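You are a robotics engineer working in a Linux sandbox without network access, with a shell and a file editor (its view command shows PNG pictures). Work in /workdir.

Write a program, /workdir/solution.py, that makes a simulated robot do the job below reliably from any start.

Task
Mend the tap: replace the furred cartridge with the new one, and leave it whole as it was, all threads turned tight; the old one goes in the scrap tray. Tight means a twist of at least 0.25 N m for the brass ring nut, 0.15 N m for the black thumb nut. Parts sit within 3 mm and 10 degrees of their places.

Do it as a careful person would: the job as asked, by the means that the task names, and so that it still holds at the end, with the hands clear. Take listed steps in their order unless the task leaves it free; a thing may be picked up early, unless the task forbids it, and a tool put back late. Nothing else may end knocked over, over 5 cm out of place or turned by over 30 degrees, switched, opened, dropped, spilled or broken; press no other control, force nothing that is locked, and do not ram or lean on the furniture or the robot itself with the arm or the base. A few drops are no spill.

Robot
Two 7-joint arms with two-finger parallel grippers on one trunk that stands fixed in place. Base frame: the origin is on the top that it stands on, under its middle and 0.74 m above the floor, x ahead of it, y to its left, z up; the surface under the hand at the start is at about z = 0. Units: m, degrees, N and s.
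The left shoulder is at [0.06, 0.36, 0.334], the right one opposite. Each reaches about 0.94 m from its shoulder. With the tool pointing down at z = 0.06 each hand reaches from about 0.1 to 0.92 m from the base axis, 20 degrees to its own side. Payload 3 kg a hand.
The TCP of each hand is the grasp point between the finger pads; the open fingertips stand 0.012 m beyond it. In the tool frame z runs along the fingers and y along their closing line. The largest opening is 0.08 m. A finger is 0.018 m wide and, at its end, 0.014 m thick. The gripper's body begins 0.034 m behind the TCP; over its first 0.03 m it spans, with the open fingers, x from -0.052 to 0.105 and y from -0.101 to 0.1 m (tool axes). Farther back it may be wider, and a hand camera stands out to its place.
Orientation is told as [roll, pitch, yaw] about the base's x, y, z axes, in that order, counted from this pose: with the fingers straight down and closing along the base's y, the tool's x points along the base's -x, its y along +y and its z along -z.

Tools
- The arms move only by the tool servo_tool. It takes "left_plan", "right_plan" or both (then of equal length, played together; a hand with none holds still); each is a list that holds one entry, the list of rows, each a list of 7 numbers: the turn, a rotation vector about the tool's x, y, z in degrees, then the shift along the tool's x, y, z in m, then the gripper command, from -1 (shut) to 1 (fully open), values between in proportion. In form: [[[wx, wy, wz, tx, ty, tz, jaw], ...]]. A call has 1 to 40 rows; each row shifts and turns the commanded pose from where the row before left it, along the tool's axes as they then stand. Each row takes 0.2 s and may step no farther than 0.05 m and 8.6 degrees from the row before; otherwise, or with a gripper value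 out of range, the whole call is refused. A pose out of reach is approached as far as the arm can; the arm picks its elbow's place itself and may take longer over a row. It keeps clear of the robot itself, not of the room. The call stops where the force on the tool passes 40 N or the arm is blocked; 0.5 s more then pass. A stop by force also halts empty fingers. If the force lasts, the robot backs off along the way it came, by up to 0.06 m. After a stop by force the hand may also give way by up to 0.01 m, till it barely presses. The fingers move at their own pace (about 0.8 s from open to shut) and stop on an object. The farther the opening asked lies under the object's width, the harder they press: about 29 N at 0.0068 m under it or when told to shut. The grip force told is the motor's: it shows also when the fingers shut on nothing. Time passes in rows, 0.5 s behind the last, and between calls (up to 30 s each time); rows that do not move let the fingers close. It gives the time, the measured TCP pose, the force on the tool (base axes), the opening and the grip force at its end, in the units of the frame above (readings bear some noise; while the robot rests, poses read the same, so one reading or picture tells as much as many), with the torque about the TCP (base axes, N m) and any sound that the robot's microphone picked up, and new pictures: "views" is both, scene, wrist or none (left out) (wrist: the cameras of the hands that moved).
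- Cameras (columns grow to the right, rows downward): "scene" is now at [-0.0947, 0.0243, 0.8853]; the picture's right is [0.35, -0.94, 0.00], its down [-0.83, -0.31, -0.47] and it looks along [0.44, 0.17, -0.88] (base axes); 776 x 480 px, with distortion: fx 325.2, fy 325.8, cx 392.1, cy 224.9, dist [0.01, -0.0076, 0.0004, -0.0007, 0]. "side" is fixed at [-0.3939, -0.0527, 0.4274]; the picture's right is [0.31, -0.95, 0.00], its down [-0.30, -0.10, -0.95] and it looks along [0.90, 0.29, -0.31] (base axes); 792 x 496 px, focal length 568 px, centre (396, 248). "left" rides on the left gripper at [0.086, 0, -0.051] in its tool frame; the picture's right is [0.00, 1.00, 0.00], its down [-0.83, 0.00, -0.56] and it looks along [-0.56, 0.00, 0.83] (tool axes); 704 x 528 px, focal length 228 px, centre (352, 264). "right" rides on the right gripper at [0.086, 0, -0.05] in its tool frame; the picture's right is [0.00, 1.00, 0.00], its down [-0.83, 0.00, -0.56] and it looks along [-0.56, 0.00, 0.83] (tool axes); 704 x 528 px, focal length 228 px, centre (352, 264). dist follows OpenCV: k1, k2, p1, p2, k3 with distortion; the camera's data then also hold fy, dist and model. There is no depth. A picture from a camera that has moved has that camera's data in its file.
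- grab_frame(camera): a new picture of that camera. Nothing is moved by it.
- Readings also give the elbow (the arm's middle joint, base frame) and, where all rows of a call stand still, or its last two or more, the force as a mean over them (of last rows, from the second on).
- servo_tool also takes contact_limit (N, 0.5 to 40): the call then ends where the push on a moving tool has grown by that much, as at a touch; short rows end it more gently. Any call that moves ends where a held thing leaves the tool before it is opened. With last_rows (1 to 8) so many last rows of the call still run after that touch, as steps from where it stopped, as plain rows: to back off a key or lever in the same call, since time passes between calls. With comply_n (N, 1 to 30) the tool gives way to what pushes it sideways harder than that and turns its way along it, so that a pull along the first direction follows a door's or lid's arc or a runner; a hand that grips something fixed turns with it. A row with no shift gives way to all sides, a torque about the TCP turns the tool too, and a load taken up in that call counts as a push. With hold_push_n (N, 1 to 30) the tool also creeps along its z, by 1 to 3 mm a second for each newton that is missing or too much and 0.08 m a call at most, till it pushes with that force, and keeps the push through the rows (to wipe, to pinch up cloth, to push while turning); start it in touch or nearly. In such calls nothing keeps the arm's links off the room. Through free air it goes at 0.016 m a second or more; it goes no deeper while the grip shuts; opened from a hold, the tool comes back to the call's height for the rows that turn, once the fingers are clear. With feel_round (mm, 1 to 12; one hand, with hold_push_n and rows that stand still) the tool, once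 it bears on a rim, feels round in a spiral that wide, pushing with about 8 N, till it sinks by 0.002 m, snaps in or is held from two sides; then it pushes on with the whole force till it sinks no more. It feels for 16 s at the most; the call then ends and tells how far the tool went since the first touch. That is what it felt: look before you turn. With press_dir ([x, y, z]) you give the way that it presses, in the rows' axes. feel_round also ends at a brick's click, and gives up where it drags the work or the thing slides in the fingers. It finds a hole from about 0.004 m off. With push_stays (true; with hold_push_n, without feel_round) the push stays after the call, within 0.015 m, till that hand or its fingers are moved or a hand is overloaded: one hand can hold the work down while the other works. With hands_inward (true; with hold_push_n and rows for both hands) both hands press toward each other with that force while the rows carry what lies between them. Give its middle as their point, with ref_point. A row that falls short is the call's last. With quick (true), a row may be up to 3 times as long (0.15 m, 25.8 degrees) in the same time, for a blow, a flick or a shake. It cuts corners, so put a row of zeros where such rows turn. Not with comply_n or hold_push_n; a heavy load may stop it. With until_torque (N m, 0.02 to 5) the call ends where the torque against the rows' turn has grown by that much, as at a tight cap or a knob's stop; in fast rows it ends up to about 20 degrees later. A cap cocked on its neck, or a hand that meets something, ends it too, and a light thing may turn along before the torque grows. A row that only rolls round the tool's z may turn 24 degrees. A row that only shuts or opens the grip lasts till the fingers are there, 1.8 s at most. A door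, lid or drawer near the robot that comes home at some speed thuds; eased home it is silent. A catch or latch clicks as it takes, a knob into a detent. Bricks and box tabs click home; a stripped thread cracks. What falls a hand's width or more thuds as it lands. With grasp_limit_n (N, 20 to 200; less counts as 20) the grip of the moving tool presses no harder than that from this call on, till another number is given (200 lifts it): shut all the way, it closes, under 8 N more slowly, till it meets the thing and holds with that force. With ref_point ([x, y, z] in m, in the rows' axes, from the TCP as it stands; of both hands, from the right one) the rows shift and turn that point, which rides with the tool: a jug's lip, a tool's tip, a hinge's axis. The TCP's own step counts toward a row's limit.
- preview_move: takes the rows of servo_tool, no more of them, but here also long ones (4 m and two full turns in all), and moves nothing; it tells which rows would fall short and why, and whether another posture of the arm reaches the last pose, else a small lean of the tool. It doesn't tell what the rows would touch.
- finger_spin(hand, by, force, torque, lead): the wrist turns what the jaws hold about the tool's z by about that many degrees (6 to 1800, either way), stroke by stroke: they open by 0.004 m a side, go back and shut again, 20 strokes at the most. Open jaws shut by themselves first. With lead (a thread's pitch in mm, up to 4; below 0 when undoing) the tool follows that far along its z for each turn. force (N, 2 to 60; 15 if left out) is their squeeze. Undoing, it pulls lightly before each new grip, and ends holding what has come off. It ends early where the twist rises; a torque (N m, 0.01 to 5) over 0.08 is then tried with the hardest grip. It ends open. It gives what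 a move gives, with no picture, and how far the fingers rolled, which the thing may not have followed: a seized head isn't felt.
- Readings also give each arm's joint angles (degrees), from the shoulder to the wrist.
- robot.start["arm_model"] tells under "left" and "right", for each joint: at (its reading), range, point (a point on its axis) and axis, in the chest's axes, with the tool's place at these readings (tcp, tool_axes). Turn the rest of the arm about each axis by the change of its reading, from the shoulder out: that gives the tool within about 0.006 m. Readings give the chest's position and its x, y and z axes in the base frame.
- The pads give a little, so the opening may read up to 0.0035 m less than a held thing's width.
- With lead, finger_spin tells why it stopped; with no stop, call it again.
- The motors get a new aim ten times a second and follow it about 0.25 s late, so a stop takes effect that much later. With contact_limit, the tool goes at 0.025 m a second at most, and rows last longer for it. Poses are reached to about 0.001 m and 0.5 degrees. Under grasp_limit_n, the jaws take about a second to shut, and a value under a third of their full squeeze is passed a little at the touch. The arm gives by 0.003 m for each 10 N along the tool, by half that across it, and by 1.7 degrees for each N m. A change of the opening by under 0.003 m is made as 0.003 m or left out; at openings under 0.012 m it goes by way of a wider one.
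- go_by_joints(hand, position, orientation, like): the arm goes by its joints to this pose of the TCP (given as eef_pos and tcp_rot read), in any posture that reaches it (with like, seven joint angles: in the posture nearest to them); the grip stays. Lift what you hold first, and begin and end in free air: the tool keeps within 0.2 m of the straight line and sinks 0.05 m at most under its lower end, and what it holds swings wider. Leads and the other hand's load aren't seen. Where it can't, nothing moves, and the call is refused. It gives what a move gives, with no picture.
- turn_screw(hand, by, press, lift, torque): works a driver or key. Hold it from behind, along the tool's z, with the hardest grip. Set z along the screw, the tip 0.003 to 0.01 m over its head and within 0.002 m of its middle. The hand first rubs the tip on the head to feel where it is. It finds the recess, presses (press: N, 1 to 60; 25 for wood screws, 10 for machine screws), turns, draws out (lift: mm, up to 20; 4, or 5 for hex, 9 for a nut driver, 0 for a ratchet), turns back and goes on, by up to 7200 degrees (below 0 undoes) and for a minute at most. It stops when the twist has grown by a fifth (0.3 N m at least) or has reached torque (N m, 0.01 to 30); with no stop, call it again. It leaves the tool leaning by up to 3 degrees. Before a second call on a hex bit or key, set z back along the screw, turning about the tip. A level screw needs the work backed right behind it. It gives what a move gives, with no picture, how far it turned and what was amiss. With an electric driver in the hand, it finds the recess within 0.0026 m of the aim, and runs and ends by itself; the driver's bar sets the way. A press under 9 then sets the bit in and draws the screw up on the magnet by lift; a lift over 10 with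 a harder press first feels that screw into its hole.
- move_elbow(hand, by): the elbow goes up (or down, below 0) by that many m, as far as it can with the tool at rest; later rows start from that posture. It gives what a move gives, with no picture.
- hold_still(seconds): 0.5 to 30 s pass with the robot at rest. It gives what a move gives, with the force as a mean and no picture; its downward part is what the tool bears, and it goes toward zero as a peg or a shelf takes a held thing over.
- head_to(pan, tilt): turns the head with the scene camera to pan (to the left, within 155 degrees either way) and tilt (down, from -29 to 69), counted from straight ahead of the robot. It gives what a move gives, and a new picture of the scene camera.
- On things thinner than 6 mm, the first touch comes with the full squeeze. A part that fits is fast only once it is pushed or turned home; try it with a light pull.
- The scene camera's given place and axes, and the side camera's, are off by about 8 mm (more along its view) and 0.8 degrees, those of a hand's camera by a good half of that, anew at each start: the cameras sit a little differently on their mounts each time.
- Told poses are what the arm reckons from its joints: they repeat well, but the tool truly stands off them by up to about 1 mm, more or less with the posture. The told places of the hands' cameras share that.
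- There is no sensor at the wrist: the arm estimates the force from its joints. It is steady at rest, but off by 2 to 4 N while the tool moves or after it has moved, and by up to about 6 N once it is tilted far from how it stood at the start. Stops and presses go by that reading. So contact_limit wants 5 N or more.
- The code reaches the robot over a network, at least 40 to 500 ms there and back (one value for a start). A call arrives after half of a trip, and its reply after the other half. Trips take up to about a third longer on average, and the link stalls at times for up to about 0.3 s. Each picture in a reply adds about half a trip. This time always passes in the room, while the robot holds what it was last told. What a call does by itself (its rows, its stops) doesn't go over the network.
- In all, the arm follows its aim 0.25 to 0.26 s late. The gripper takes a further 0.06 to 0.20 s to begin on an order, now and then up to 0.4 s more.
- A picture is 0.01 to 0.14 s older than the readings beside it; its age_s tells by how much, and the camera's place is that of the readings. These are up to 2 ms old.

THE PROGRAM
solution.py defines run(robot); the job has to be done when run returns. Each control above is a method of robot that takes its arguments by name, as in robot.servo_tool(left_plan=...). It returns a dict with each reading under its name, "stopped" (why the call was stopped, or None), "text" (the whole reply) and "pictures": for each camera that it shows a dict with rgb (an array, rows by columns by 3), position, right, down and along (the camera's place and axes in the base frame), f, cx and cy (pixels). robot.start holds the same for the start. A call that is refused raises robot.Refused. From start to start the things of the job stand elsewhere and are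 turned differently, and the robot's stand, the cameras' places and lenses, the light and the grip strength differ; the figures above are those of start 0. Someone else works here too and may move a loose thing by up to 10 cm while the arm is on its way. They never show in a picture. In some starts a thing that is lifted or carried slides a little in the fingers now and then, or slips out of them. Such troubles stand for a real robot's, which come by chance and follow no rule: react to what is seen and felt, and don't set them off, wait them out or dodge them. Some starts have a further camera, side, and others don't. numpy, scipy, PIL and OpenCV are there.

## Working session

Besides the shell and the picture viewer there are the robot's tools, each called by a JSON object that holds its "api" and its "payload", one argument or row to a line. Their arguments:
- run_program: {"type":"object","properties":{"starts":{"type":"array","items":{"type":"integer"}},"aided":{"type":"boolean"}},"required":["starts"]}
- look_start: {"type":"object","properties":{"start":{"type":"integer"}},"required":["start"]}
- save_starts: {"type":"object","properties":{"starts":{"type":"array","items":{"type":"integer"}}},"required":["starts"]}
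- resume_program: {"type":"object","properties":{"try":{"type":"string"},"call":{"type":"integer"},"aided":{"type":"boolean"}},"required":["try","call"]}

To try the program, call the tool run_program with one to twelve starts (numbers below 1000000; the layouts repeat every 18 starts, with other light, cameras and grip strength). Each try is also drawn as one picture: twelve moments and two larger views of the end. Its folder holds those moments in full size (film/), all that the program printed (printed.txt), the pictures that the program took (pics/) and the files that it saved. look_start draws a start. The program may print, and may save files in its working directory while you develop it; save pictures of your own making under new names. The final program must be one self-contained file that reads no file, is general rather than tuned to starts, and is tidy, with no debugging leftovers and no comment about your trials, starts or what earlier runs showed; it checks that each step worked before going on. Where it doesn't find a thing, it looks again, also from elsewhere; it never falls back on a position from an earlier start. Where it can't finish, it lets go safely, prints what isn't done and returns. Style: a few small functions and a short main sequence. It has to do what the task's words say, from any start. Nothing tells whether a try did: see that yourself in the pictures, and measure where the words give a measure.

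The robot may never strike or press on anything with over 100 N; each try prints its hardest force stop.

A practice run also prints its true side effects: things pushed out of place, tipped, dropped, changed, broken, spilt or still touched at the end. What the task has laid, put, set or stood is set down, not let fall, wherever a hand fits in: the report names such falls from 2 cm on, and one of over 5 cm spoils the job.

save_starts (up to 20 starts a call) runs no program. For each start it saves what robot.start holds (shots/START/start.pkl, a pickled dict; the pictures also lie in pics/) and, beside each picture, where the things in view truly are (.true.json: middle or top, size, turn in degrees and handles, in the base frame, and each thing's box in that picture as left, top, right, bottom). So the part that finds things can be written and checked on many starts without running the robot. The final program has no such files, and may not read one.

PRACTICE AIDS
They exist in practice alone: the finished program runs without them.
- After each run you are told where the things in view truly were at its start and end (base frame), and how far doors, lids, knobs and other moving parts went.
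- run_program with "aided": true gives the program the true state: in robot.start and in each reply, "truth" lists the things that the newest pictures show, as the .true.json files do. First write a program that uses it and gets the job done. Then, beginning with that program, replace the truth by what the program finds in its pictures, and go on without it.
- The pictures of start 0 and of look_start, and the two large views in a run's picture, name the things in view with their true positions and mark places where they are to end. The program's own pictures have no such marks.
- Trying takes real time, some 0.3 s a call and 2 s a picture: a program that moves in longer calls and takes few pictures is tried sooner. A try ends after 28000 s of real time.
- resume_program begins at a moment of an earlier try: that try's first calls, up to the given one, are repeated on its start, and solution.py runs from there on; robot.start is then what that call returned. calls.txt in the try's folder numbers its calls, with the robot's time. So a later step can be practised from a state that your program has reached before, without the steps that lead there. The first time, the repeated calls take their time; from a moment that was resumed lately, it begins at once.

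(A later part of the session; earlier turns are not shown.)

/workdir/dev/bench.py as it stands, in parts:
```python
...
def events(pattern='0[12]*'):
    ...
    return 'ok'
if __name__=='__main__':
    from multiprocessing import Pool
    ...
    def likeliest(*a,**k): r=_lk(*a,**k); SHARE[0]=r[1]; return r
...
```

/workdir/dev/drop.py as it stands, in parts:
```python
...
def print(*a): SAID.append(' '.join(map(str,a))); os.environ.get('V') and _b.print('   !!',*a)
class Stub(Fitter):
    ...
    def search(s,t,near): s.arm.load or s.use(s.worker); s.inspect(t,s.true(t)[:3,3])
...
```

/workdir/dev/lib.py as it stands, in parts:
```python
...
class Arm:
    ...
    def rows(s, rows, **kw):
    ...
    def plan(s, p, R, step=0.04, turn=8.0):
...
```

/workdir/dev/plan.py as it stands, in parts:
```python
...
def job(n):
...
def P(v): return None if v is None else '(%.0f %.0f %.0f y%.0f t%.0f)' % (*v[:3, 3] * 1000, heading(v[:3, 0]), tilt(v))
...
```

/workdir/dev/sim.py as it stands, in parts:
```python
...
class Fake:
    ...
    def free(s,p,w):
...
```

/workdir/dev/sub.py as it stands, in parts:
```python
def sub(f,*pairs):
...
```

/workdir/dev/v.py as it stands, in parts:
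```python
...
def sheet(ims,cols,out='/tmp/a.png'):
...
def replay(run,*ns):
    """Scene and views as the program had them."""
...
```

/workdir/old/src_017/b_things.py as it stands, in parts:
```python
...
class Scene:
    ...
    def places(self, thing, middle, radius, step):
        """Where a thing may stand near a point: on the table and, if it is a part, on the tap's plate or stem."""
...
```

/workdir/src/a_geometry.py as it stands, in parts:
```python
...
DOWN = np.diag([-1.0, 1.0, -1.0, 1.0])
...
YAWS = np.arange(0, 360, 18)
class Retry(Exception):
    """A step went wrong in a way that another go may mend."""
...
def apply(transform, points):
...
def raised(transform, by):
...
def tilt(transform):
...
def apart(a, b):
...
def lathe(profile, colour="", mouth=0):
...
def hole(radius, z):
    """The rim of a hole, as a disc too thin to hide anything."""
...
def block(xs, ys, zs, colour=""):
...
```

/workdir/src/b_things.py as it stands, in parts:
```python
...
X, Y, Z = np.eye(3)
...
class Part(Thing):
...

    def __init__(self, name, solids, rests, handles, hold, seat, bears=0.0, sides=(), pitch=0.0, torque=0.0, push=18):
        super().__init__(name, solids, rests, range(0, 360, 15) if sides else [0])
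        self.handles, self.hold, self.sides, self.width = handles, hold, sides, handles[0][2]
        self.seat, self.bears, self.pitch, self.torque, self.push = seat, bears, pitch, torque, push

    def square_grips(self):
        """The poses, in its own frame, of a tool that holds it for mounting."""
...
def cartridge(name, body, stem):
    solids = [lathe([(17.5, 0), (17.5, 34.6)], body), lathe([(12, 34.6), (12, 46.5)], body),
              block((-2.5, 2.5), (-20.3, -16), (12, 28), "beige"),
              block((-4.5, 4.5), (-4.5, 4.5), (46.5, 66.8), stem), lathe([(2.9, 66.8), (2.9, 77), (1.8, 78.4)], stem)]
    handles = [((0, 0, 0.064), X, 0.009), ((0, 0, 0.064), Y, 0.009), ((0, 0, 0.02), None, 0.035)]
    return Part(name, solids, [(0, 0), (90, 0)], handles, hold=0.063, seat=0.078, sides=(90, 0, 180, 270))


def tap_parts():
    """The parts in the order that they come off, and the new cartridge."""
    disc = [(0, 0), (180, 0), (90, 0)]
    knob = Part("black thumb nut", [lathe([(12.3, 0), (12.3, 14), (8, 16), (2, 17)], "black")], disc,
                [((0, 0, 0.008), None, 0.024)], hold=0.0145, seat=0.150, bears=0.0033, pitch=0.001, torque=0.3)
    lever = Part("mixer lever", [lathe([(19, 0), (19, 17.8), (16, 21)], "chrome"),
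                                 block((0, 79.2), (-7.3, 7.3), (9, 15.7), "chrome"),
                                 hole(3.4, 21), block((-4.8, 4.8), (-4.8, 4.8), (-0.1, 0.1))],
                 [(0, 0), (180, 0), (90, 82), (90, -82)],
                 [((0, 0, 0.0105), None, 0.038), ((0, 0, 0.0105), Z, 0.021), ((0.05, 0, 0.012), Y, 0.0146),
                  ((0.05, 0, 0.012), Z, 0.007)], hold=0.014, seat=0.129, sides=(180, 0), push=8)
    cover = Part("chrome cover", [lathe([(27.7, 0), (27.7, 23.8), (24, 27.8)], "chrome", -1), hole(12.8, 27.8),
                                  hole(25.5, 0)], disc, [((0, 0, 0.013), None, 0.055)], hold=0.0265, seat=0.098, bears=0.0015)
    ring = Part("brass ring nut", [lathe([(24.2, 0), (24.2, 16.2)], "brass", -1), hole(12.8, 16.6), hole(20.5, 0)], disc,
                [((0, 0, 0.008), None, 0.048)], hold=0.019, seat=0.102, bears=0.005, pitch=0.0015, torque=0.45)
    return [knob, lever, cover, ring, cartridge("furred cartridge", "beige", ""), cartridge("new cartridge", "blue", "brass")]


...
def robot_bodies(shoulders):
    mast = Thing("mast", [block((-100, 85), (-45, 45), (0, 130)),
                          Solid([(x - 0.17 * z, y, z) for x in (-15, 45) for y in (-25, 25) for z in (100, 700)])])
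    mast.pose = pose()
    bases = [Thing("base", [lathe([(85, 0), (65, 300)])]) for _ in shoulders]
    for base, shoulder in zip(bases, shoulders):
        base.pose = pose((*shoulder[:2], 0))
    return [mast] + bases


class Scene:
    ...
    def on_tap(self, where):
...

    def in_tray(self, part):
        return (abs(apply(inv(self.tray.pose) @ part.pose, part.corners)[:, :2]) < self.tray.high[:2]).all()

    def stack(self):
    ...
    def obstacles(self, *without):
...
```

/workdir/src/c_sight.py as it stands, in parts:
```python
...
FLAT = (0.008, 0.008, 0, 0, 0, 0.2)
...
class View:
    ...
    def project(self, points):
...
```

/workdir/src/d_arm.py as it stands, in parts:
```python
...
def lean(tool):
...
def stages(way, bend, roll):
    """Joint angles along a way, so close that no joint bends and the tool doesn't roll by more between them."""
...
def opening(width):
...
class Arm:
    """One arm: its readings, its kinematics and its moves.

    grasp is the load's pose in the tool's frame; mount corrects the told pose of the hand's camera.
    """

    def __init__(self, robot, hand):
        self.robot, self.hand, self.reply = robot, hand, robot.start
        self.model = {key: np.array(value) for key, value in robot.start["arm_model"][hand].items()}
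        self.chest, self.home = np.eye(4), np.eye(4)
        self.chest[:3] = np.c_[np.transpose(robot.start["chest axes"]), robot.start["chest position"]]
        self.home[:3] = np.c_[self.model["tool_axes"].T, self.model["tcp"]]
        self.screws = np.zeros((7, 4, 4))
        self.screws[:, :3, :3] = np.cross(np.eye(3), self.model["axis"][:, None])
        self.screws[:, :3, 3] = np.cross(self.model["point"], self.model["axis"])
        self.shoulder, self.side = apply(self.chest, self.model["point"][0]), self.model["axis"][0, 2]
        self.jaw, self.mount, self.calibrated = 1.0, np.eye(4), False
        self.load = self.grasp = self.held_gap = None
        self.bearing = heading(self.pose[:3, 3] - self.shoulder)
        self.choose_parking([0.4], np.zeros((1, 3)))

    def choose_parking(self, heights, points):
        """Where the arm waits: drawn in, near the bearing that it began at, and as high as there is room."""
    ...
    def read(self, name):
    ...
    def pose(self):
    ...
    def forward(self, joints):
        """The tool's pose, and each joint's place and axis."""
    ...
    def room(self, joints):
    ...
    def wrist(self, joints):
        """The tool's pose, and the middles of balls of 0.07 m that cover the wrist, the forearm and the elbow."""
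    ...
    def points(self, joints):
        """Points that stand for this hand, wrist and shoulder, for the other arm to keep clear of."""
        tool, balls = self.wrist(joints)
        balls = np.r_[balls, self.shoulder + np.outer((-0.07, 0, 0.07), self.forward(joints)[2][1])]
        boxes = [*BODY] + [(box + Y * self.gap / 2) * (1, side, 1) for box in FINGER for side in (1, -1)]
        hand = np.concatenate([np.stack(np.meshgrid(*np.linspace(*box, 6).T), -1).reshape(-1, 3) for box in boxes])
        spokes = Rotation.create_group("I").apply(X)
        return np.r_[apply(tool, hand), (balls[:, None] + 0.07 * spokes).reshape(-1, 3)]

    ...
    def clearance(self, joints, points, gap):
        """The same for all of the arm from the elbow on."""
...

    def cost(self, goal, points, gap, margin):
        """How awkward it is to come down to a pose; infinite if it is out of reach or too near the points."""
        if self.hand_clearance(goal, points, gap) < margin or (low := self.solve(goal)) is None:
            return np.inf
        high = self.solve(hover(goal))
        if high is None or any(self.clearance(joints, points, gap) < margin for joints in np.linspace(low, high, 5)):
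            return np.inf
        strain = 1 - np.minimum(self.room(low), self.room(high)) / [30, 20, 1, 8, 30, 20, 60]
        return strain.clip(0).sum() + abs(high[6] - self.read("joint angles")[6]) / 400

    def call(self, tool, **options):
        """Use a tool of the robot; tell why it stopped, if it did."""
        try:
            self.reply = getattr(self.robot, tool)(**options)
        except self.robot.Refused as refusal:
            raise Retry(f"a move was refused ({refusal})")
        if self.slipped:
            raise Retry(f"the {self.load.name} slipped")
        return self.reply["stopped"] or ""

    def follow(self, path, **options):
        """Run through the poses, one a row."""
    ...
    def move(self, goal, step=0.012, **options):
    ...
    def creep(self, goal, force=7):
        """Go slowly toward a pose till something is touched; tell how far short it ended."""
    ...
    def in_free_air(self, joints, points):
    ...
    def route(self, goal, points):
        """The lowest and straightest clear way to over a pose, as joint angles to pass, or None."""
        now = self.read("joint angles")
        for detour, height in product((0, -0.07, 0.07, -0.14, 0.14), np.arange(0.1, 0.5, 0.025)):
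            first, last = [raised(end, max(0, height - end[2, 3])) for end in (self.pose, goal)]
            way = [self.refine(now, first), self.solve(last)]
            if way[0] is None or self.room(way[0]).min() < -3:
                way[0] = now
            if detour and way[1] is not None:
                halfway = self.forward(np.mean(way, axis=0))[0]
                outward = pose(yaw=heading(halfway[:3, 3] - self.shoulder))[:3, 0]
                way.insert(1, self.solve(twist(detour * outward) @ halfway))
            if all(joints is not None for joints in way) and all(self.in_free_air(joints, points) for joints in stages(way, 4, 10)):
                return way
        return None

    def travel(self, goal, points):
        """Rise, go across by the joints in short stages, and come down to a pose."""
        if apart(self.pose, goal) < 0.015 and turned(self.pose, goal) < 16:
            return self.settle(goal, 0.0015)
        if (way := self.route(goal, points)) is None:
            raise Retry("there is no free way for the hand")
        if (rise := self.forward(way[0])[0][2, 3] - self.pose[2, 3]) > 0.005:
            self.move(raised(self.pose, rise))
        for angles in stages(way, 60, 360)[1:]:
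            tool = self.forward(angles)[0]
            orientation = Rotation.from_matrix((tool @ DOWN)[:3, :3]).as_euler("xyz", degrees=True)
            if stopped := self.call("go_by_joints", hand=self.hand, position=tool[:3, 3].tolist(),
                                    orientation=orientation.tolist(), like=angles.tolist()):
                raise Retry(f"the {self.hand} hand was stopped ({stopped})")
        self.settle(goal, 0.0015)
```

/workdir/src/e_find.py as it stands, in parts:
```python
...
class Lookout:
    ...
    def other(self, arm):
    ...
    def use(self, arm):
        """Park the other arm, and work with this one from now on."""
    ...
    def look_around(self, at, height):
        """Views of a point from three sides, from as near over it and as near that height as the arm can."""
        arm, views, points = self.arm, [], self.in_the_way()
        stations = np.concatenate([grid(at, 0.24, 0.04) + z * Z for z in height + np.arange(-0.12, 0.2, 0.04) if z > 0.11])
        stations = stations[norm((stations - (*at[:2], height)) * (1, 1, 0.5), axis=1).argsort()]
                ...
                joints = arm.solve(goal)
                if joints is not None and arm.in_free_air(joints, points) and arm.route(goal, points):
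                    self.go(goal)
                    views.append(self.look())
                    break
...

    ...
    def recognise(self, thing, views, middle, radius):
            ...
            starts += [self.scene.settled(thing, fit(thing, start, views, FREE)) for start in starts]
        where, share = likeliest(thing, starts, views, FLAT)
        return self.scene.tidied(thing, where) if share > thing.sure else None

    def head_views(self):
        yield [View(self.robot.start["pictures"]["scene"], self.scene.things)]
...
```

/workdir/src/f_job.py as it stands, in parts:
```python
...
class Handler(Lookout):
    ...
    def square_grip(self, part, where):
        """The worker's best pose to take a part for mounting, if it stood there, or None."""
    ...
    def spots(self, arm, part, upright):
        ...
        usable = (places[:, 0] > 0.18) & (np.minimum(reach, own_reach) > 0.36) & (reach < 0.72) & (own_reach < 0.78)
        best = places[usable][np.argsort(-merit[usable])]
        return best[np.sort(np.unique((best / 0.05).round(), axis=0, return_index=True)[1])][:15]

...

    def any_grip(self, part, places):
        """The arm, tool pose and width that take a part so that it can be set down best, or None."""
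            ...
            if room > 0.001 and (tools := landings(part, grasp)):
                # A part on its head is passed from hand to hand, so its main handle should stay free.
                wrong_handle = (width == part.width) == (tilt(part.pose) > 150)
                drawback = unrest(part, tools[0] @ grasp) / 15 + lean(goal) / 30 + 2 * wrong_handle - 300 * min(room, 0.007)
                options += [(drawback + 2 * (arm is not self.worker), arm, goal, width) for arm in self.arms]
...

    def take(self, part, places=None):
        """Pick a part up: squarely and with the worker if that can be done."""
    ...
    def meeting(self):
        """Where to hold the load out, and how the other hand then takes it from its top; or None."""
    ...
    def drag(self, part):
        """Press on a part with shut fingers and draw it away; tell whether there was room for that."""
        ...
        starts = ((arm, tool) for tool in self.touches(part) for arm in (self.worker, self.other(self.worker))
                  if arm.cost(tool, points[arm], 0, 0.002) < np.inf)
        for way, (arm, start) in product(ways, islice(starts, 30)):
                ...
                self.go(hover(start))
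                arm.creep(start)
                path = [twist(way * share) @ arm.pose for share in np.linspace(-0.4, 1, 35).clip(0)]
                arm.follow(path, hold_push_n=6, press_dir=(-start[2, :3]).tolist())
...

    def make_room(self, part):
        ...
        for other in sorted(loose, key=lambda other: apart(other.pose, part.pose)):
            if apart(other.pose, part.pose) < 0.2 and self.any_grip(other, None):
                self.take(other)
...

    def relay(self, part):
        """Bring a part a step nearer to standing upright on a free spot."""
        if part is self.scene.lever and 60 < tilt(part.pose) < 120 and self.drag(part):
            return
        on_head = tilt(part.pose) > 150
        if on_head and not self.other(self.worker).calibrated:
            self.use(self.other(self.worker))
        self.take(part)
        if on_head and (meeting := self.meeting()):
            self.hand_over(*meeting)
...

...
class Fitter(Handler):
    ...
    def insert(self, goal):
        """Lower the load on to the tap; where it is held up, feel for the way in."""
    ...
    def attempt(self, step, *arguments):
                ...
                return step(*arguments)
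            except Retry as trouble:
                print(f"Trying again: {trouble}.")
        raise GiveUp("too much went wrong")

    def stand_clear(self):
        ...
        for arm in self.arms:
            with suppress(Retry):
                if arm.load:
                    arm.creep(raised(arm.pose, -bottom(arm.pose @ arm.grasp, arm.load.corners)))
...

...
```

View /tmp/a.png

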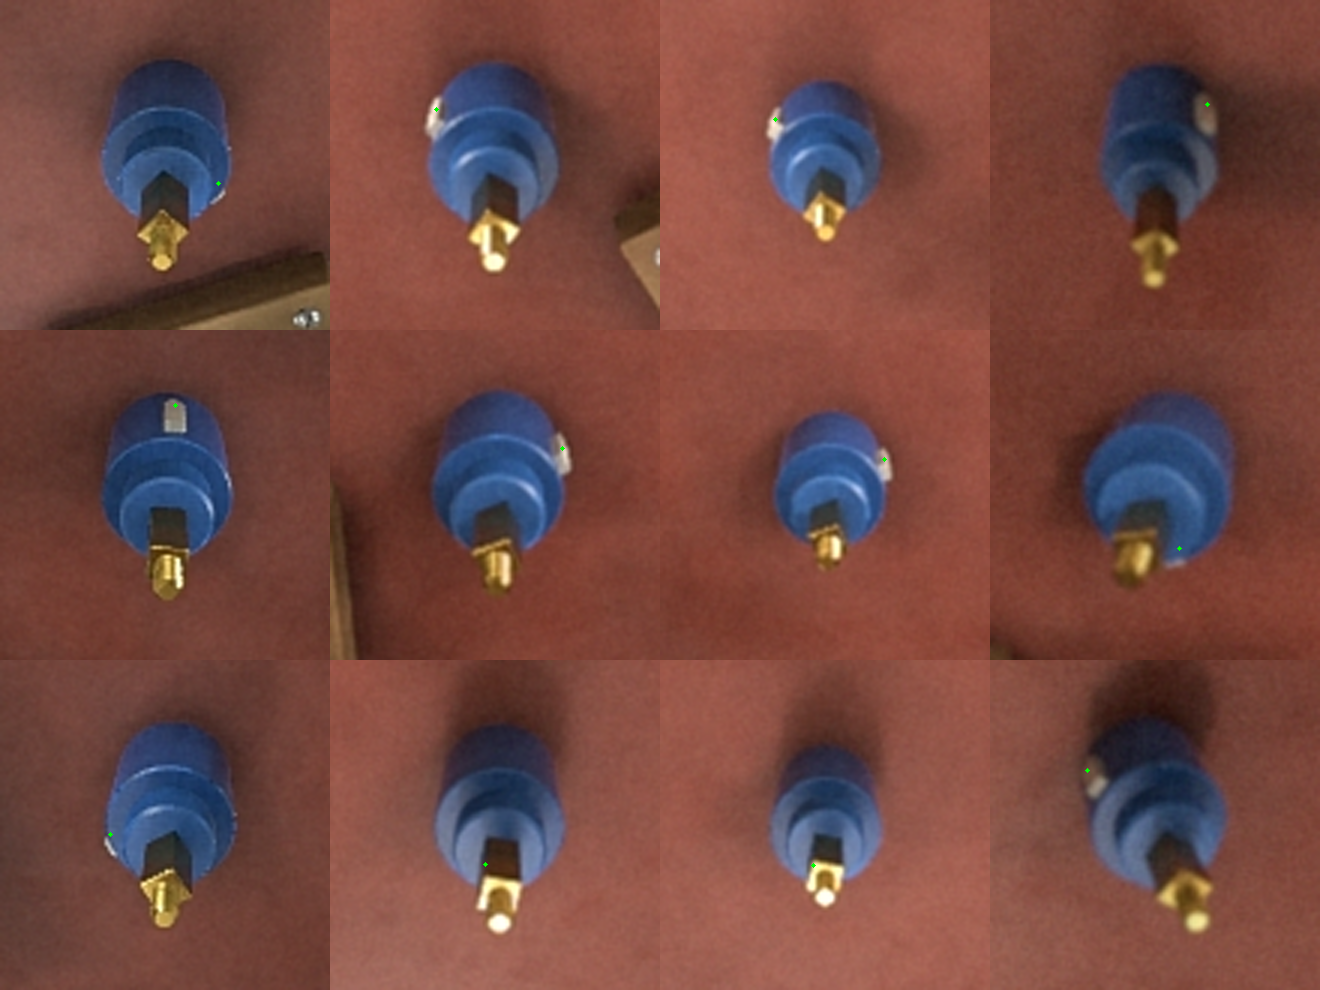

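```bash
cd /workdir && cat > /tmp/k.py <<'EOF'
exec(open('/workdir/dev/bench.py').read().replace("if __name__=='__main__':","if 0:"))
ims=[]
E=[e for e in events('020*') if 'black' in e['name']]
sel=[('020_start16',[35,36,37]),('020_start4',[67,68,69]),('020_start7',None),('020_start13',None),('020_start0',[56,57,58])]
for run,vs_ in sel:
    if vs_ is None: vs_=[e for e in E if e['run']==run and e['said'].split()[4:5]==['t0)']][0]['vs']
    S,vs=replay(run,*vs_); T=[t for v in vs for t in v.d['truth'] if 'black' in t['name']][0]; w=np.array([T['centre']]) if run!='020_start0' else np.array([[.378,.222,.03]]); print(run,T)
    for v in vs:
        c=v.project(w)[0]
        im=cv2.imread(v.d['file']+'.png'); x,y=int(c[0])-30,int(c[1])-30; x=max(x,0);y=max(y,0)
        im=cv2.resize(im[y:y+60,x:x+60],None,fx=4,fy=4,interpolation=cv2.INTER_CUBIC); ims.append(im)
sheet([ims[i*3+j] for j in range(3) for i in range(5)],5)
EOF
python3 /tmp/k.py
```

```text
020_start16 {'name': 'black thumb nut', 'centre': [0.489, 0.358, 0.009], 'size': [0.025, 0.025, 0.017], 'yaw': -93.0, 'tilt': 180, 'foot_top_z': [0.0, 0.017]}
020_start4 {'name': 'black thumb nut', 'centre': [0.121, 0.278, 0.009], 'size': [0.025, 0.025, 0.017], 'yaw': -67.0, 'tilt': 180, 'foot_top_z': [0.0, 0.017]}
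020_start7 {'name': 'black thumb nut', 'centre': [0.541, 0.386, 0.009], 'size': [0.025, 0.025, 0.017], 'yaw': 57.0, 'tilt': 0, 'foot_top_z': [0.0, 0.017]}
020_start13 {'name': 'black thumb nut', 'centre': [0.211, -0.068, 0.009], 'size': [0.025, 0.025, 0.017], 'yaw': 18.0, 'tilt': 0, 'foot_top_z': [0.0, 0.017]}
020_start0 {'name': 'black thumb nut', 'centre': [0.098, 0.904, -0.731], 'size': [0.025, 0.025, 0.017], 'yaw': 127.0, 'tilt': 180, 'foot_top_z': [-0.74, -0.723]}
```

View /tmp/a.png

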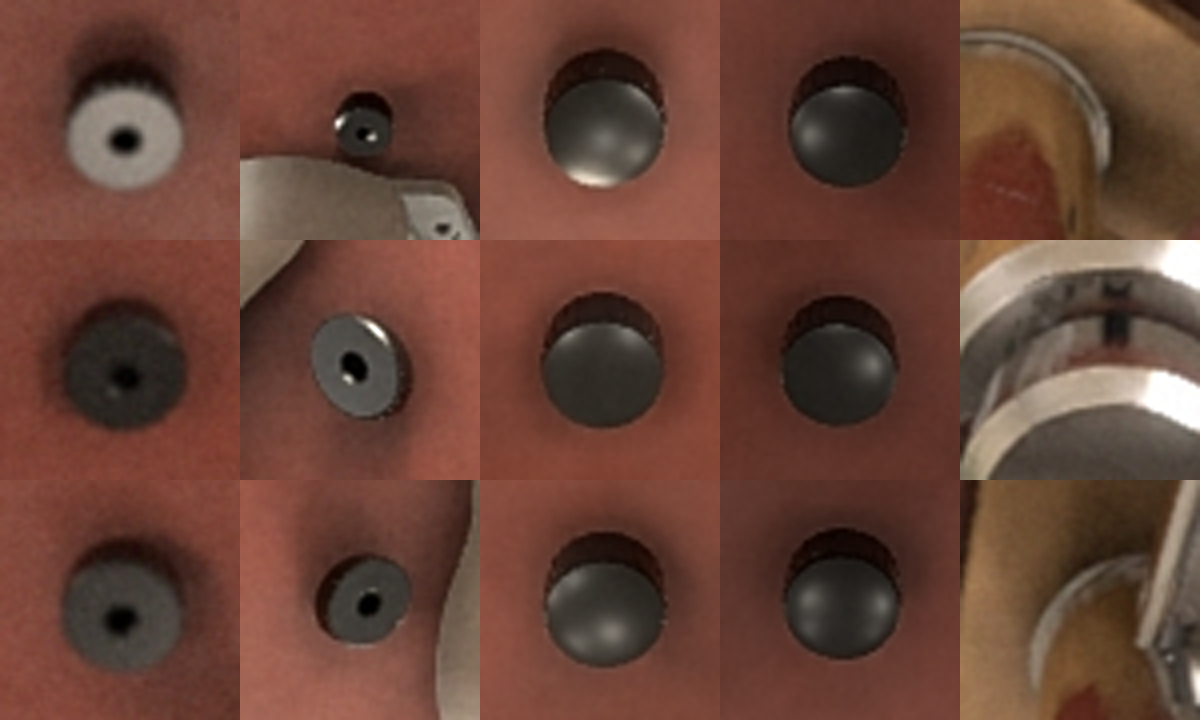

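```bash
cd /workdir && cat dev/sub.py && python3 - <<'EOF'
import sys; sys.path.insert(0,'dev')
from sub import sub
sub('src/b_things.py',
 ('''[lathe([(12.3, 0), (12.3, 14), (8, 16), (2, 17)], "black")], disc,''','''[lathe([(12.3, 0), (12.3, 14), (8, 16), (2, 17)], "black"), hole(3.1, 0)], disc,'''),
 ('''    def in_tray(self, part):''','''    def has_room(self, thing, where):
        """A part can't be inside the tap's body."""
        points = apply(inv(self.tap.pose) @ where, thing.points) if thing in self.parts and not self.on_tap(where) else Z[None]
        return not ((norm(points[:, :2], axis=1) < 0.024) & (points[:, 2] < 0.095)).any()

    def in_tray(self, part):'''))
sub('src/e_find.py',
 ('''        where, share = likeliest(thing, starts, views, FLAT)
''','''        where, share = likeliest(thing, [start for start in starts if self.scene.has_room(thing, start)], views, FLAT)
        if share and thing in (self.scene.old, self.scene.new):
            where, share = likeliest(thing, [where @ pose(yaw=spin) for spin in YAWS], views, FLAT)
'''),
 ('''if share > thing.sure else None

    def head_views''','''if share > thing.sure and self.scene.has_room(thing, where) else None

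    def head_views'''))
EOF
(time python3 dev/bench.py "new c") 2>&1 | tail -12 | cut -c1-200
```

```text
def sub(f,*pairs):
    f='/workdir/'+f; s=open(f).read()
    for a,b in pairs:
        assert s.count(a)==1,(f,a,s.count(a)); s=s.replace(a,b)
    open(f,'w').write(s)
020_start16 88 [16, 17, 18] new c YAW-7 (339 377 0 y47 t0) 0.47 ([0.341, 0.376, 0.04], 54.0, 0)
new cartridge {'ok': 25, 'YAW': 1} ok shares [0.53 0.56 0.58] none 0 cpu 19.4

real	5m36.531s
user	10m31.569s
sys	0m1.427s
```

```bash
cd /workdir && (time python3 dev/bench.py "black") 2>&1 | tail -22 | cut -c1-200
```

```text
Still running in the background as job /tmp/bash_jobs.1000/5786ca29cd3d (pid 3559).
```

```bash
cd /workdir && python3 - <<'EOF'
import re,glob,collections,numpy as np
D=collections.defaultdict(list)
for f in sorted(glob.glob('runs/019*/log.txt')+glob.glob('runs/020*/log.txt')):
    for l in open(f):
        m=re.search(r'= (recognise|confirm) ([a-z ]+?)(@| None| \(|  ).*share ([-\d.]+)',l)
        if m: D[m[1],m[2],m[3] in('@',' (')].append(float(m[4]))
for k in sorted(D): print(k,len(D[k]),np.percentile(D[k],[0,5,25,50,100]).round(2))
EOF
```

```text
('confirm', 'black thumb nut', False) 1 [0.37 0.37 0.37 0.37 0.37]
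('confirm', 'black thumb nut', True) 70 [0.5  0.54 0.57 0.61 0.72]
('confirm', 'brass ring nut', False) 1 [0.06 0.06 0.06 0.06 0.06]
('confirm', 'brass ring nut', True) 16 [0.58 0.59 0.63 0.68 0.78]
('confirm', 'chrome cover', True) 14 [0.65 0.65 0.67 0.7  0.75]
('confirm', 'furred cartridge', True) 6 [0.47 0.48 0.54 0.57 0.63]
('confirm', 'mixer lever', True) 23 [0.62 0.62 0.7  0.71 0.76]
('confirm', 'new cartridge', True) 23 [0.55 0.56 0.58 0.62 0.63]
('confirm', 'scrap tray', True) 3 [0.69 0.7  0.74 0.78 0.8 ]
('recognise', 'black thumb nut', False) 17 [0.   0.   0.2  0.24 0.32]
('recognise', 'black thumb nut', True) 80 [0.42 0.45 0.51 0.61 0.7 ]
('recognise', 'brass ring nut', False) 46 [0.   0.1  0.18 0.23 0.39]
('recognise', 'brass ring nut', True) 3 [0.54 0.55 0.6  0.65 0.68]
('recognise', 'leaflet', True) 16 [0.31 0.33 0.4  0.44 0.56]
('recognise', 'mixer lever', True) 15 [0.53 0.56 0.62 0.63 0.73]
('recognise', 'new cartridge', True) 29 [0.47 0.52 0.57 0.58 0.61]
('recognise', 'scrap tray', True) 12 [0.62 0.62 0.63 0.66 0.75]
('recognise', 'tap', True) 20 [0.57 0.57 0.59 0.62 0.65]
```

```bash
cat /tmp/bash_jobs.1000/5786ca29cd3d/stdout | cut -c1-200; cd /workdir; grep -h "= confirm\|= recognise" runs/018*/log.txt | grep "furred\|cartridge\|leaflet" | sed 's/.*= //; s/@.*share/ /; s/ (.*share/ /; s/ cpu.*//' | sort | awk '{k=$1" "$2; if(c[k]++<4) print}'
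```

```text
020_start16 708 [72, 73, 74] black OFF3 (386 157 12 y92 t90) 0.50 ([0.387, 0.162, 0.012], -172.0, 86)
black thumb nut {'ok-far': 30, 'ok': 65, 'OFF': 1} ok shares [0.45 0.49 0.64] none 0.31 cpu 7.1

real	10m28.880s
user	20m17.770s
sys	0m2.598s
confirm furred cartridge  0.57 
confirm furred cartridge  0.57 
confirm furred cartridge  0.59 
confirm furred cartridge  0.60 
confirm new cartridge  0.55 
confirm new cartridge  0.55 
confirm new cartridge  0.55 
confirm new cartridge  0.57 
recognise furred cartridge None share 0.00 
recognise furred cartridge None share 0.21 
recognise furred cartridge None share 0.21 
recognise furred cartridge None share 0.22 
recognise leaflet  0.42 
recognise leaflet  0.43 
recognise leaflet  0.44 
recognise leaflet  0.47 
recognise new cartridge  0.52 
recognise new cartridge  0.53 
recognise new cartridge  0.56 
recognise new cartridge  0.59 
```

```bash
cd /workdir && python3 - <<'EOF'
import sys; sys.path.insert(0,'dev')
from sub import sub
sub('src/b_things.py',
 ('''    def __init__(self, name, solids, rests, handles, hold, seat, bears=0.0, sides=(), pitch=0.0, torque=0.0, push=18):
        super().__init__(name, solids, rests, range(0, 360, 15) if sides else [0])''',
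  '''    def __init__(self, name, solids, rests, handles, hold, seat, bears=0.0, sides=(), pitch=0.0, torque=0.0, push=18,
                 sure=0.42):
        super().__init__(name, solids, rests, range(0, 360, 15) if sides else [0], sure)'''),
 ('seat=0.078, sides=(90, 0, 180, 270))','seat=0.078, sides=(90, 0, 180, 270), sure=0.35)'),
 ('((0.05, 0, 0.012), Z, 0.007)]','((0.064, 0, 0.012), Z, 0.007)]'),
 ('[block((-100, 85), (-45, 45), (0, 130)),','[block((-100, 90), (-55, 55), (0, 130)),'),
 ('for x in (-15, 45) for y in (-25, 25) for z','for x in (-15, 60) for y in (-40, 40) for z'),
 ('lathe([(85, 0), (65, 300)])','lathe([(95, 0), (95, 420)])'))
sub('src/d_arm.py',
 ('''    grasp is the load's pose in the tool's frame; mount corrects the told pose of the hand's camera.
''','''    grasp is the load's pose in the tool's frame; mount corrects the told pose of the hand's camera.
    aim is the posture that it last set out for; mishaps are such postures at which something then went wrong.
'''),
 ('''        self.load = self.grasp = self.held_gap = None
''','''        self.load = self.grasp = self.held_gap = None
        self.aim, self.mishaps = self.read("joint angles"), []
'''),
 ('''    def cost(self, goal, points, gap, margin):''','''    def mishaps_near(self, joints):
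        return sum(abs(joints - mishap).max() < 20 for mishap in self.mishaps)

    def cost(self, goal, points, gap, margin):'''),
 ('''[6]) / 400
''','''[6]) / 400 + 2 * self.mishaps_near(high)
'''),
 ('''        try:
            self.reply = getattr(self.robot, tool)(**options)
        except self.robot.Refused as refusal:
            raise Retry(f"a move was refused ({refusal})")
''','''        self.reply = getattr(self.robot, tool)(**options)
'''),
 ('self.room(way[0]).min() < -3:','self.room(way[0]).min() < (-3 if lean(first) < 3 else 1):'),
 ('''    def travel(self, goal, points):''','''    def swing(self, joints):
        """Go by the joints to a posture; if that is refused, follow the same way in rows."""
        tool = self.forward(joints)[0]
        orientation = Rotation.from_matrix((tool @ DOWN)[:3, :3]).as_euler("xyz", degrees=True)
        try:
            stopped = self.call("go_by_joints", hand=self.hand, position=tool[:3, 3].tolist(),
                                orientation=orientation.tolist(), like=joints.tolist())
        except self.robot.Refused:
            stopped = self.follow([self.forward(on)[0] for on in stages([self.read("joint angles"), joints], 1, 3)[1:]])
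        if stopped or apart(self.pose, tool) > 0.02:
            raise Retry(f"the {self.hand} hand did not get there ({stopped or 'out of reach'})")

    def travel(self, goal, points):'''),
 ('''        if (rise := self.forward(way[0])[0][2, 3] - self.pose[2, 3]) > 0.005:
            self.move(raised(self.pose, rise))
        for angles in stages(way, 60, 360)[1:]:
            tool = self.forward(angles)[0]
            orientation = Rotation.from_matrix((tool @ DOWN)[:3, :3]).as_euler("xyz", degrees=True)
            if stopped := self.call("go_by_joints", hand=self.hand, position=tool[:3, 3].tolist(),
                                    orientation=orientation.tolist(), like=angles.tolist()):
                raise Retry(f"the {self.hand} hand was stopped ({stopped})")
''','''        self.aim = way[-1]
        if (rise := self.forward(way[0])[0][2, 3] - self.pose[2, 3]) > 0.005:
            self.move(raised(self.pose, rise))
        for joints in stages([self.read("joint angles")] + way[1:], 60, 360)[1:]:
            self.swing(joints)
'''))
sub('src/e_find.py',
 ('''                if joints is not None and arm.in_free_air(joints, points) and arm.route(goal, points):
''','''                if joints is None or arm.mishaps_near(joints) or not arm.in_free_air(joints, points):
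                    continue
                if arm.route(goal, points):
'''))
sub('src/f_job.py',
 ('''        best = places[usable][''','''        for other in scene.parts:
            if other is not part and other.pose is not None and tilt(other.pose) > 1 and other is not scene.old:
                usable &= norm(places - other.pose[:3, 3], axis=1) > 0.18
        best = places[usable]['''),
 ('''                # A part on its head is passed from hand to hand, so its main handle should stay free.
                wrong_handle = (width == part.width) == (tilt(part.pose) > 150)
''','''                wrong_handle = width > 0.02 if self.needs_two_hands(part) else width != part.width
'''),
 ('''    def any_grip(self, part, places):''','''    def needs_two_hands(self, part):
        """One hand can't right a part on its head, or the lever on its side. Such a part is taken by a slim handle."""
        return tilt(part.pose) > (60 if part is self.scene.lever else 150)

    def any_grip(self, part, places):'''),
 ('''        if part is self.scene.lever and 60 < tilt(part.pose) < 120 and self.drag(part):
            return
        on_head = tilt(part.pose) > 150
        if on_head and not self.other(self.worker).calibrated:
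            self.use(self.other(self.worker))
        self.take(part)
        if on_head and (meeting := self.meeting()):''','''        two_hands = self.needs_two_hands(part)
        if two_hands and not self.other(self.worker).calibrated:
            self.use(self.other(self.worker))
        self.take(part)
        if two_hands and (meeting := self.meeting()):'''),
 ('''                  if arm.cost(tool, points[arm], 0, 0.002) < np.inf)''','''                  if arm.cost(tool, points[arm], 0, 0.002) < 2)'''),
 ('''                arm.creep(start)
''','''                arm.mishaps.append(arm.aim)
                arm.creep(start)
'''),
 ('apart(other.pose, part.pose) < 0.2 and','apart(other.pose, part.pose) < 0.17 and'),
 ('''            except Retry as trouble:
                print(f"Trying again: {trouble}.")
''','''            except (Retry, self.robot.Refused) as trouble:
                print(f"Trying again: {trouble}.")
                if self.arm:
                    self.arm.mishaps.append(self.arm.aim)
'''),
 ('''            with suppress(Retry):
                if arm.load:''','''            with suppress(Retry, self.robot.Refused):
                if arm.load:'''),
 ('''            with suppress(Retry):
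                arm.load = None''','''            with suppress(Retry, self.robot.Refused):
                arm.load = None'''))
EOF
(python3 dev/drop.py 0 39 .12 > /tmp/d1.txt 2>&1 & python3 dev/drop.py 40 79 .12 > /tmp/d2.txt 2>&1; wait); cat /tmp/d1.txt /tmp/d2.txt | cut -c1-230
```

```text
3 r black thumb nut (-252 -181 12 y-165 t90) -> (-252 -181 12 y-165 t90) too much went wrong cpu 51 [] ['there was no room to take ']
Traceback (most recent call last):
ValueError: not enough values to unpack (expected 2, got 0)

During handling of the above exception, another exception occurred:

Traceback (most recent call last):
  File "/workdir/dev/drop.py", line 45, in <module>
    g=J.square_grip(p,p.pose); grasp=inv(g)@p.pose; p.pose=None; p.pose=S.tidied(p,J.placing(a,p,grasp)@grasp)
                                     ~~~^^^
numpy.linalg.LinAlgError: 0-dimensional array given. Array must be at least two-dimensional
Traceback (most recent call last):
ValueError: not enough values to unpack (expected 2, got 0)

During handling of the above exception, another exception occurred:

Traceback (most recent call last):
  File "/workdir/dev/drop.py", line 45, in <module>
    g=J.square_grip(p,p.pose); grasp=inv(g)@p.pose; p.pose=None; p.pose=S.tidied(p,J.placing(a,p,grasp)@grasp)
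                                     ~~~^^^
numpy.linalg.LinAlgError: 0-dimensional array given. Array must be at least two-dimensional
```

```bash
cd /workdir && cat > /tmp/k.py <<'EOF'
exec(open('/workdir/dev/plan.py').read())
for n in range(18):
    J,S,T=job(n); a=J.worker
    for arm in J.arms: arm.choose_parking((0.62,0.56,0.5),S.obstacles())
    pts=J.obstacles(a,S.tap,*S.stack())
    print(n,[P(x.parking) for x in J.arms],[' '.join('%.1f'%a.cost(p.pose@g,pts,opening(p.width),.004) for g in p.square_grips()[:4]) for p in (S.lever,S.old)],[J.square_grip(p,p.pose) is not None for p in S.parts])
EOF
python3 /tmp/k.py | cut -c1-220
```

```text
0 ['(376 485 620 y-158 t180)', '(260 -85 620 y-126 t180)'] ['0.6 0.5', '0.3 0.5 0.6 inf'] [True, True, True, True, True, True]
1 ['(393 426 620 y-169 t180)', '(261 -86 620 y-126 t180)'] ['0.5 0.5', '0.3 0.5 0.5 inf'] [True, True, True, True, True, True]
2 ['(387 455 620 y-164 t180)', '(235 -68 620 y-121 t180)'] ['0.5 0.5', '0.3 0.5 0.5 inf'] [True, True, True, True, True, True]
3 ['(265 88 620 y127 t180)', '(360 -520 620 y152 t180)'] ['inf inf', 'inf inf inf inf'] [False, False, False, False, False, False]
4 ['(396 414 620 y-171 t180)', '(239 -71 620 y-122 t180)'] ['0.5 0.5', '0.3 0.5 0.5 inf'] [True, True, True, True, True, False]
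5 ['(380 474 620 y-160 t180)', '(235 -68 620 y-121 t180)'] ['0.5 0.5', '0.3 0.5 0.5 inf'] [True, True, True, True, True, False]
6 ['(233 67 620 y121 t180)', '(347 -542 620 y148 t180)'] ['inf inf', 'inf inf inf inf'] [False, False, False, False, False, False]
7 ['(365 511 620 y-154 t180)', '(254 -81 620 y-125 t180)'] ['0.6 0.5', '0.2 0.5 0.6 inf'] [True, True, True, True, True, False]
8 ['(256 82 620 y125 t180)', '(382 -470 620 y161 t180)'] ['inf inf', 'inf inf inf inf'] [False, False, False, False, False, False]
9 ['(384 462 620 y-163 t180)', '(264 -88 620 y-127 t180)'] ['0.5 0.5', '0.3 0.5 0.5 inf'] [True, True, True, True, True, True]
10 ['(262 86 620 y126 t180)', '(392 -433 620 y168 t180)'] ['inf inf', 'inf inf inf inf'] [False, False, False, False, False, False]
11 ['(396 413 620 y-171 t180)', '(245 -75 620 y-123 t180)'] ['0.5 0.5', '0.3 0.5 0.5 inf'] [True, True, True, True, True, True]
12 ['(376 484 620 y-159 t180)', '(262 -87 620 y-127 t180)'] ['0.6 0.5', '0.3 0.5 0.6 inf'] [True, True, True, True, True, False]
13 ['(239 71 620 y122 t180)', '(376 -486 620 y158 t180)'] ['inf inf', 'inf inf inf inf'] [False, False, False, False, False, False]
14 ['(383 467 620 y-162 t180)', '(238 -70 620 y-122 t180)'] ['0.5 0.5', '0.3 0.5 0.5 inf'] [True, True, True, True, True, True]
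15 ['(247 76 620 y123 t180)', '(382 -469 620 y161 t180)'] ['inf inf', 'inf inf inf inf'] [False, False, False, False, False, False]
16 ['(350 537 620 y-149 t180)', '(257 -83 620 y-126 t180)'] ['inf inf', 'inf inf inf inf'] [False, False, False, False, False, False]
17 ['(371 497 620 y-156 t180)', '(255 -81 620 y-125 t180)'] ['inf inf', 'inf inf inf inf'] [False, False, False, False, False, False]
```

```bash
cd /workdir && python3 - <<'EOF'
import sys; sys.path.insert(0,'dev')
from sub import sub
sub('src/b_things.py',('lathe([(95, 0), (95, 420)])','lathe([(90, 0), (65, 300)])'))
sub('src/d_arm.py',
 ('''        balls = np.r_[balls, self.shoulder + np.outer((-0.07, 0, 0.07), self.forward(joints)[2][1])]
''','''        shoulder = self.shoulder + np.r_[np.outer((-0.07, 0.07), self.forward(joints)[2][1]), np.outer((0, -0.1, -0.2), Z)]
'''),
 ('''(balls[:, None] + 0.07 * spokes).reshape(-1, 3)]''','''*(balls[:, None] + 0.07 * spokes), *(shoulder[:, None] + 0.1 * spokes)]'''))
EOF
sed -i 's/return np.r_\[apply(tool, hand), \*(balls\[:, None\] + 0.07 \* spokes), \*(shoulder\[:, None\] + 0.1 \* spokes)\]/return np.concatenate([apply(tool, hand), *(balls[:, None] + 0.07 * spokes), *(shoulder[:, None] + 0.1 * spokes)])/' src/d_arm.py
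python3 /tmp/k.py | cut -c1-220 | sed -n '4p;5p;17p;18p'
cat > /tmp/k2.py <<'EOF'
exec(open('/workdir/dev/plan.py').read())
for n,q in ((7,[73,32,0,103,35,47,-106]),(4,[74,27,0,110,0,43,80]),(4,[73,20,0,122,40,41,63]),(7,[64,0,0,105,17,76,-53]),(4,[77,38,0,121,136,37,18])):
    J,S,T=job(n)
    for arm in J.arms: arm.choose_parking((0.62,0.56,0.5),S.obstacles())
    a=J.arms[1]; q=np.array(q,float); t,b=a.wrist(q)
    print(P(t),'other arm %.3f'%a.clearance(q,J.arms[0].points_at_rest,.08),[(x.name,round(a.clearance(q,apply(x.pose,x.points),.08),3)) for x in S.things[-3:]])
EOF
python3 /tmp/k2.py
```

```text
3 ['(265 88 620 y127 t180)', '(360 -520 620 y152 t180)'] ['1.0 1.4', '0.9 1.4 1.0 1.9'] [True, True, True, True, True, True]
4 ['(396 414 620 y-171 t180)', '(239 -71 620 y-122 t180)'] ['0.5 0.5', '0.3 0.5 0.5 inf'] [True, True, True, True, True, False]
16 ['(350 537 620 y-149 t180)', '(257 -83 620 y-126 t180)'] ['1.1 0.8', '0.7 0.9 1.1 1.9'] [True, True, True, True, True, False]
17 ['(371 497 620 y-156 t180)', '(255 -81 620 y-125 t180)'] ['1.1 0.9', '0.7 0.9 1.1 1.9'] [True, True, True, True, True, True]
(203 286 147 y-26 t155) other arm 0.017 [('mast', np.float64(0.112)), ('base', np.float64(0.058)), ('base', np.float64(0.14))]
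(233 243 147 y174 t180) other arm 0.010 [('mast', np.float64(0.103)), ('base', np.float64(0.03)), ('base', np.float64(0.181))]
(186 205 150 y159 t155) other arm 0.011 [('mast', np.float64(0.106)), ('base', np.float64(0.049)), ('base', np.float64(0.164))]
(259 167 430 y-68 t164) other arm 0.185 [('mast', np.float64(0.168)), ('base', np.float64(0.307)), ('base', np.float64(0.281))]
(156 222 14 y108 t126) other arm -0.004 [('mast', np.float64(-0.004)), ('base', np.float64(-0.004)), ('base', np.float64(-0.004))]
```

```bash
cd /workdir && (timeout 560 python3 dev/drop.py 0 59 .12 > /tmp/d1.txt 2>&1 & timeout 560 python3 dev/drop.py 60 119 .12 > /tmp/d2.txt 2>&1; wait); cat /tmp/d1.txt /tmp/d2.txt | cut -c1-230
```

```text
3 r black thumb nut (-252 -181 12 y-165 t90) -> (-252 -181 12 y-165 t90) too much went wrong cpu 84 [] ['there was no room to take ']
71 l mixer lever (91 150 19 y-91 t90) -> (-271 -152 31 y153 t90) the mixer lever can't  cpu 20 [] []
78 r mixer lever (66 1 39 y149 t180) -> (66 1 39 y149 t180) too much went wrong cpu 40 [] ['there was no room to take ']
83 l mixer lever (39 -32 18 y63 t0) -> (39 -32 18 y63 t0) too much went wrong cpu 39 [] ['there was no room to take ']
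88 l mixer lever (-0 -93 19 y-72 t90) -> (-276 -119 19 y153 t90) the mixer lever can't  cpu 18 [] []
90 l mixer lever (50 -31 18 y-154 t0) -> (50 -31 18 y-154 t0) too much went wrong cpu 39 [] ['there was no room to take ']
```

```bash
cd /workdir && V=1 D=1 python3 dev/drop.py 71,88 - .12 2>&1 | cut -c1-200 | head -50
```

```text
   placing left ['', None, ''] (459 372 15 y162 t180)
     {'all': 60, 'narrow': 32, 'hand': 32, 'land': 32, 'lik': 28, 'lclr': 25, 'lhov': 28, 'lok': 23, 'rik': 28, 'rclr': 25, 'rhov': 28, 'rok': 23, 'touch': 1200, 'tl': 831, 'tr': 851, 'ways': 52} best
   placing left ['', '(380 41 19 y134 t90)', '', ''] (431 501 14 y-162 t180)
   any_grip left ['(380 41 19 y134 t90)', ''] ('left', '(345 95 14 y-46 t180)', 0.007)
   meeting left [] False
   placing left ['', None, '', ''] (431 501 14 y-162 t180)
   inspect left ['(367 493 19 y-162 t90)', ''] True
   placing left ['', '(367 493 19 y-162 t90)', '', ''] (427 501 25 y-162 t180)
   any_grip left ['(367 493 19 y-162 t90)', ''] ('left', '(370 483 19 y-162 t175)', 0.021)
   meeting left [] False
   placing left ['', None, '', ''] (427 501 25 y-162 t180)
   inspect left ['(424 511 25 y18 t90)', ''] True
   placing left ['', '(424 511 25 y18 t90)', '', ''] (431 501 14 y-162 t180)
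   any_grip left ['(424 511 25 y18 t90)', ''] ('left', '(487 519 14 y-162 t180)', 0.007)
   meeting left [] False
   placing left ['', None, '', ''] (431 501 14 y-162 t180)
   inspect left ['(368 493 25 y-162 t90)', ''] True
   placing left ['', '(368 493 25 y-162 t90)', '', ''] (426 501 31 y-162 t180)
   any_grip left ['(368 493 25 y-162 t90)', ''] ('left', '(371 483 25 y-162 t175)', 0.021)
   meeting left [] False
   placing left ['', None, '', ''] (426 501 31 y-162 t180)
   inspect left ['(423 511 31 y18 t90)', ''] True
   placing left ['', '(423 511 31 y18 t90)', '', ''] (431 501 14 y-162 t180)
   any_grip left ['(423 511 31 y18 t90)', ''] ('left', '(485 518 15 y-162 t175)', 0.007)
   meeting left [] False
   placing left ['', None, '', ''] (431 501 14 y-162 t180)
   inspect left ['(368 493 25 y-162 t90)', ''] True
   placing left ['', '(368 493 25 y-162 t90)', '', ''] (426 501 31 y-162 t180)
   any_grip left ['(368 493 25 y-162 t90)', ''] ('left', '(371 483 25 y-162 t175)', 0.021)
   meeting left [] False
   placing left ['', None, '', ''] (426 501 31 y-162 t180)
   inspect left ['(423 511 31 y18 t90)', ''] True
71 l mixer lever (91 150 19 y-91 t90) -> (-271 -152 31 y153 t90) the mixer lever can't  cpu 18 [] []
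   placing left ['', None, ''] (479 352 15 y144 t180)
     {'all': 60, 'narrow': 11, 'hand': 11, 'land': 11, 'rik': 7, 'rclr': 3, 'rhov': 7, 'rok': 1, 'touch': 328, 'tl': 11, 'tr': 21, 'ways': 36} best 0.0217
   placing left ['', '(273 278 19 y153 t90)', '', ''] (509 272 19 y180 t180)
   any_grip left ['(273 278 19 y153 t90)', ''] ('right', '(269 269 19 y153 t180)', 0.021)
   meeting right [] False
   placing right ['', None, '', ''] (429 292 19 y-0 t180)
   inspect right ['(429 281 19 y-180 t90)', ''] True
   placing right ['', '(429 281 19 y-180 t90)', '', ''] (447 501 19 y-162 t180)
   any_grip right ['(429 281 19 y-180 t90)', ''] ('left', '(429 292 19 y-180 t180)', 0.021)
   meeting left [] False
   placing left ['', None, '', ''] (447 501 19 y-162 t180)
   inspect left ['(451 491 19 y18 t90)', ''] True
   placing left ['', '(451 491 19 y18 t90)', '', ''] (450 504 14 y-162 t180)
   any_grip left ['(451 491 19 y18 t90)', ''] ('left', '(507 522 14 y-162 t180)', 0.007)
   meeting left [] False
   placing left ['', None, '', ''] (450 504 14 y-162 t180)
   inspect left ['(394 472 19 y-162 t90)', ''] True
```

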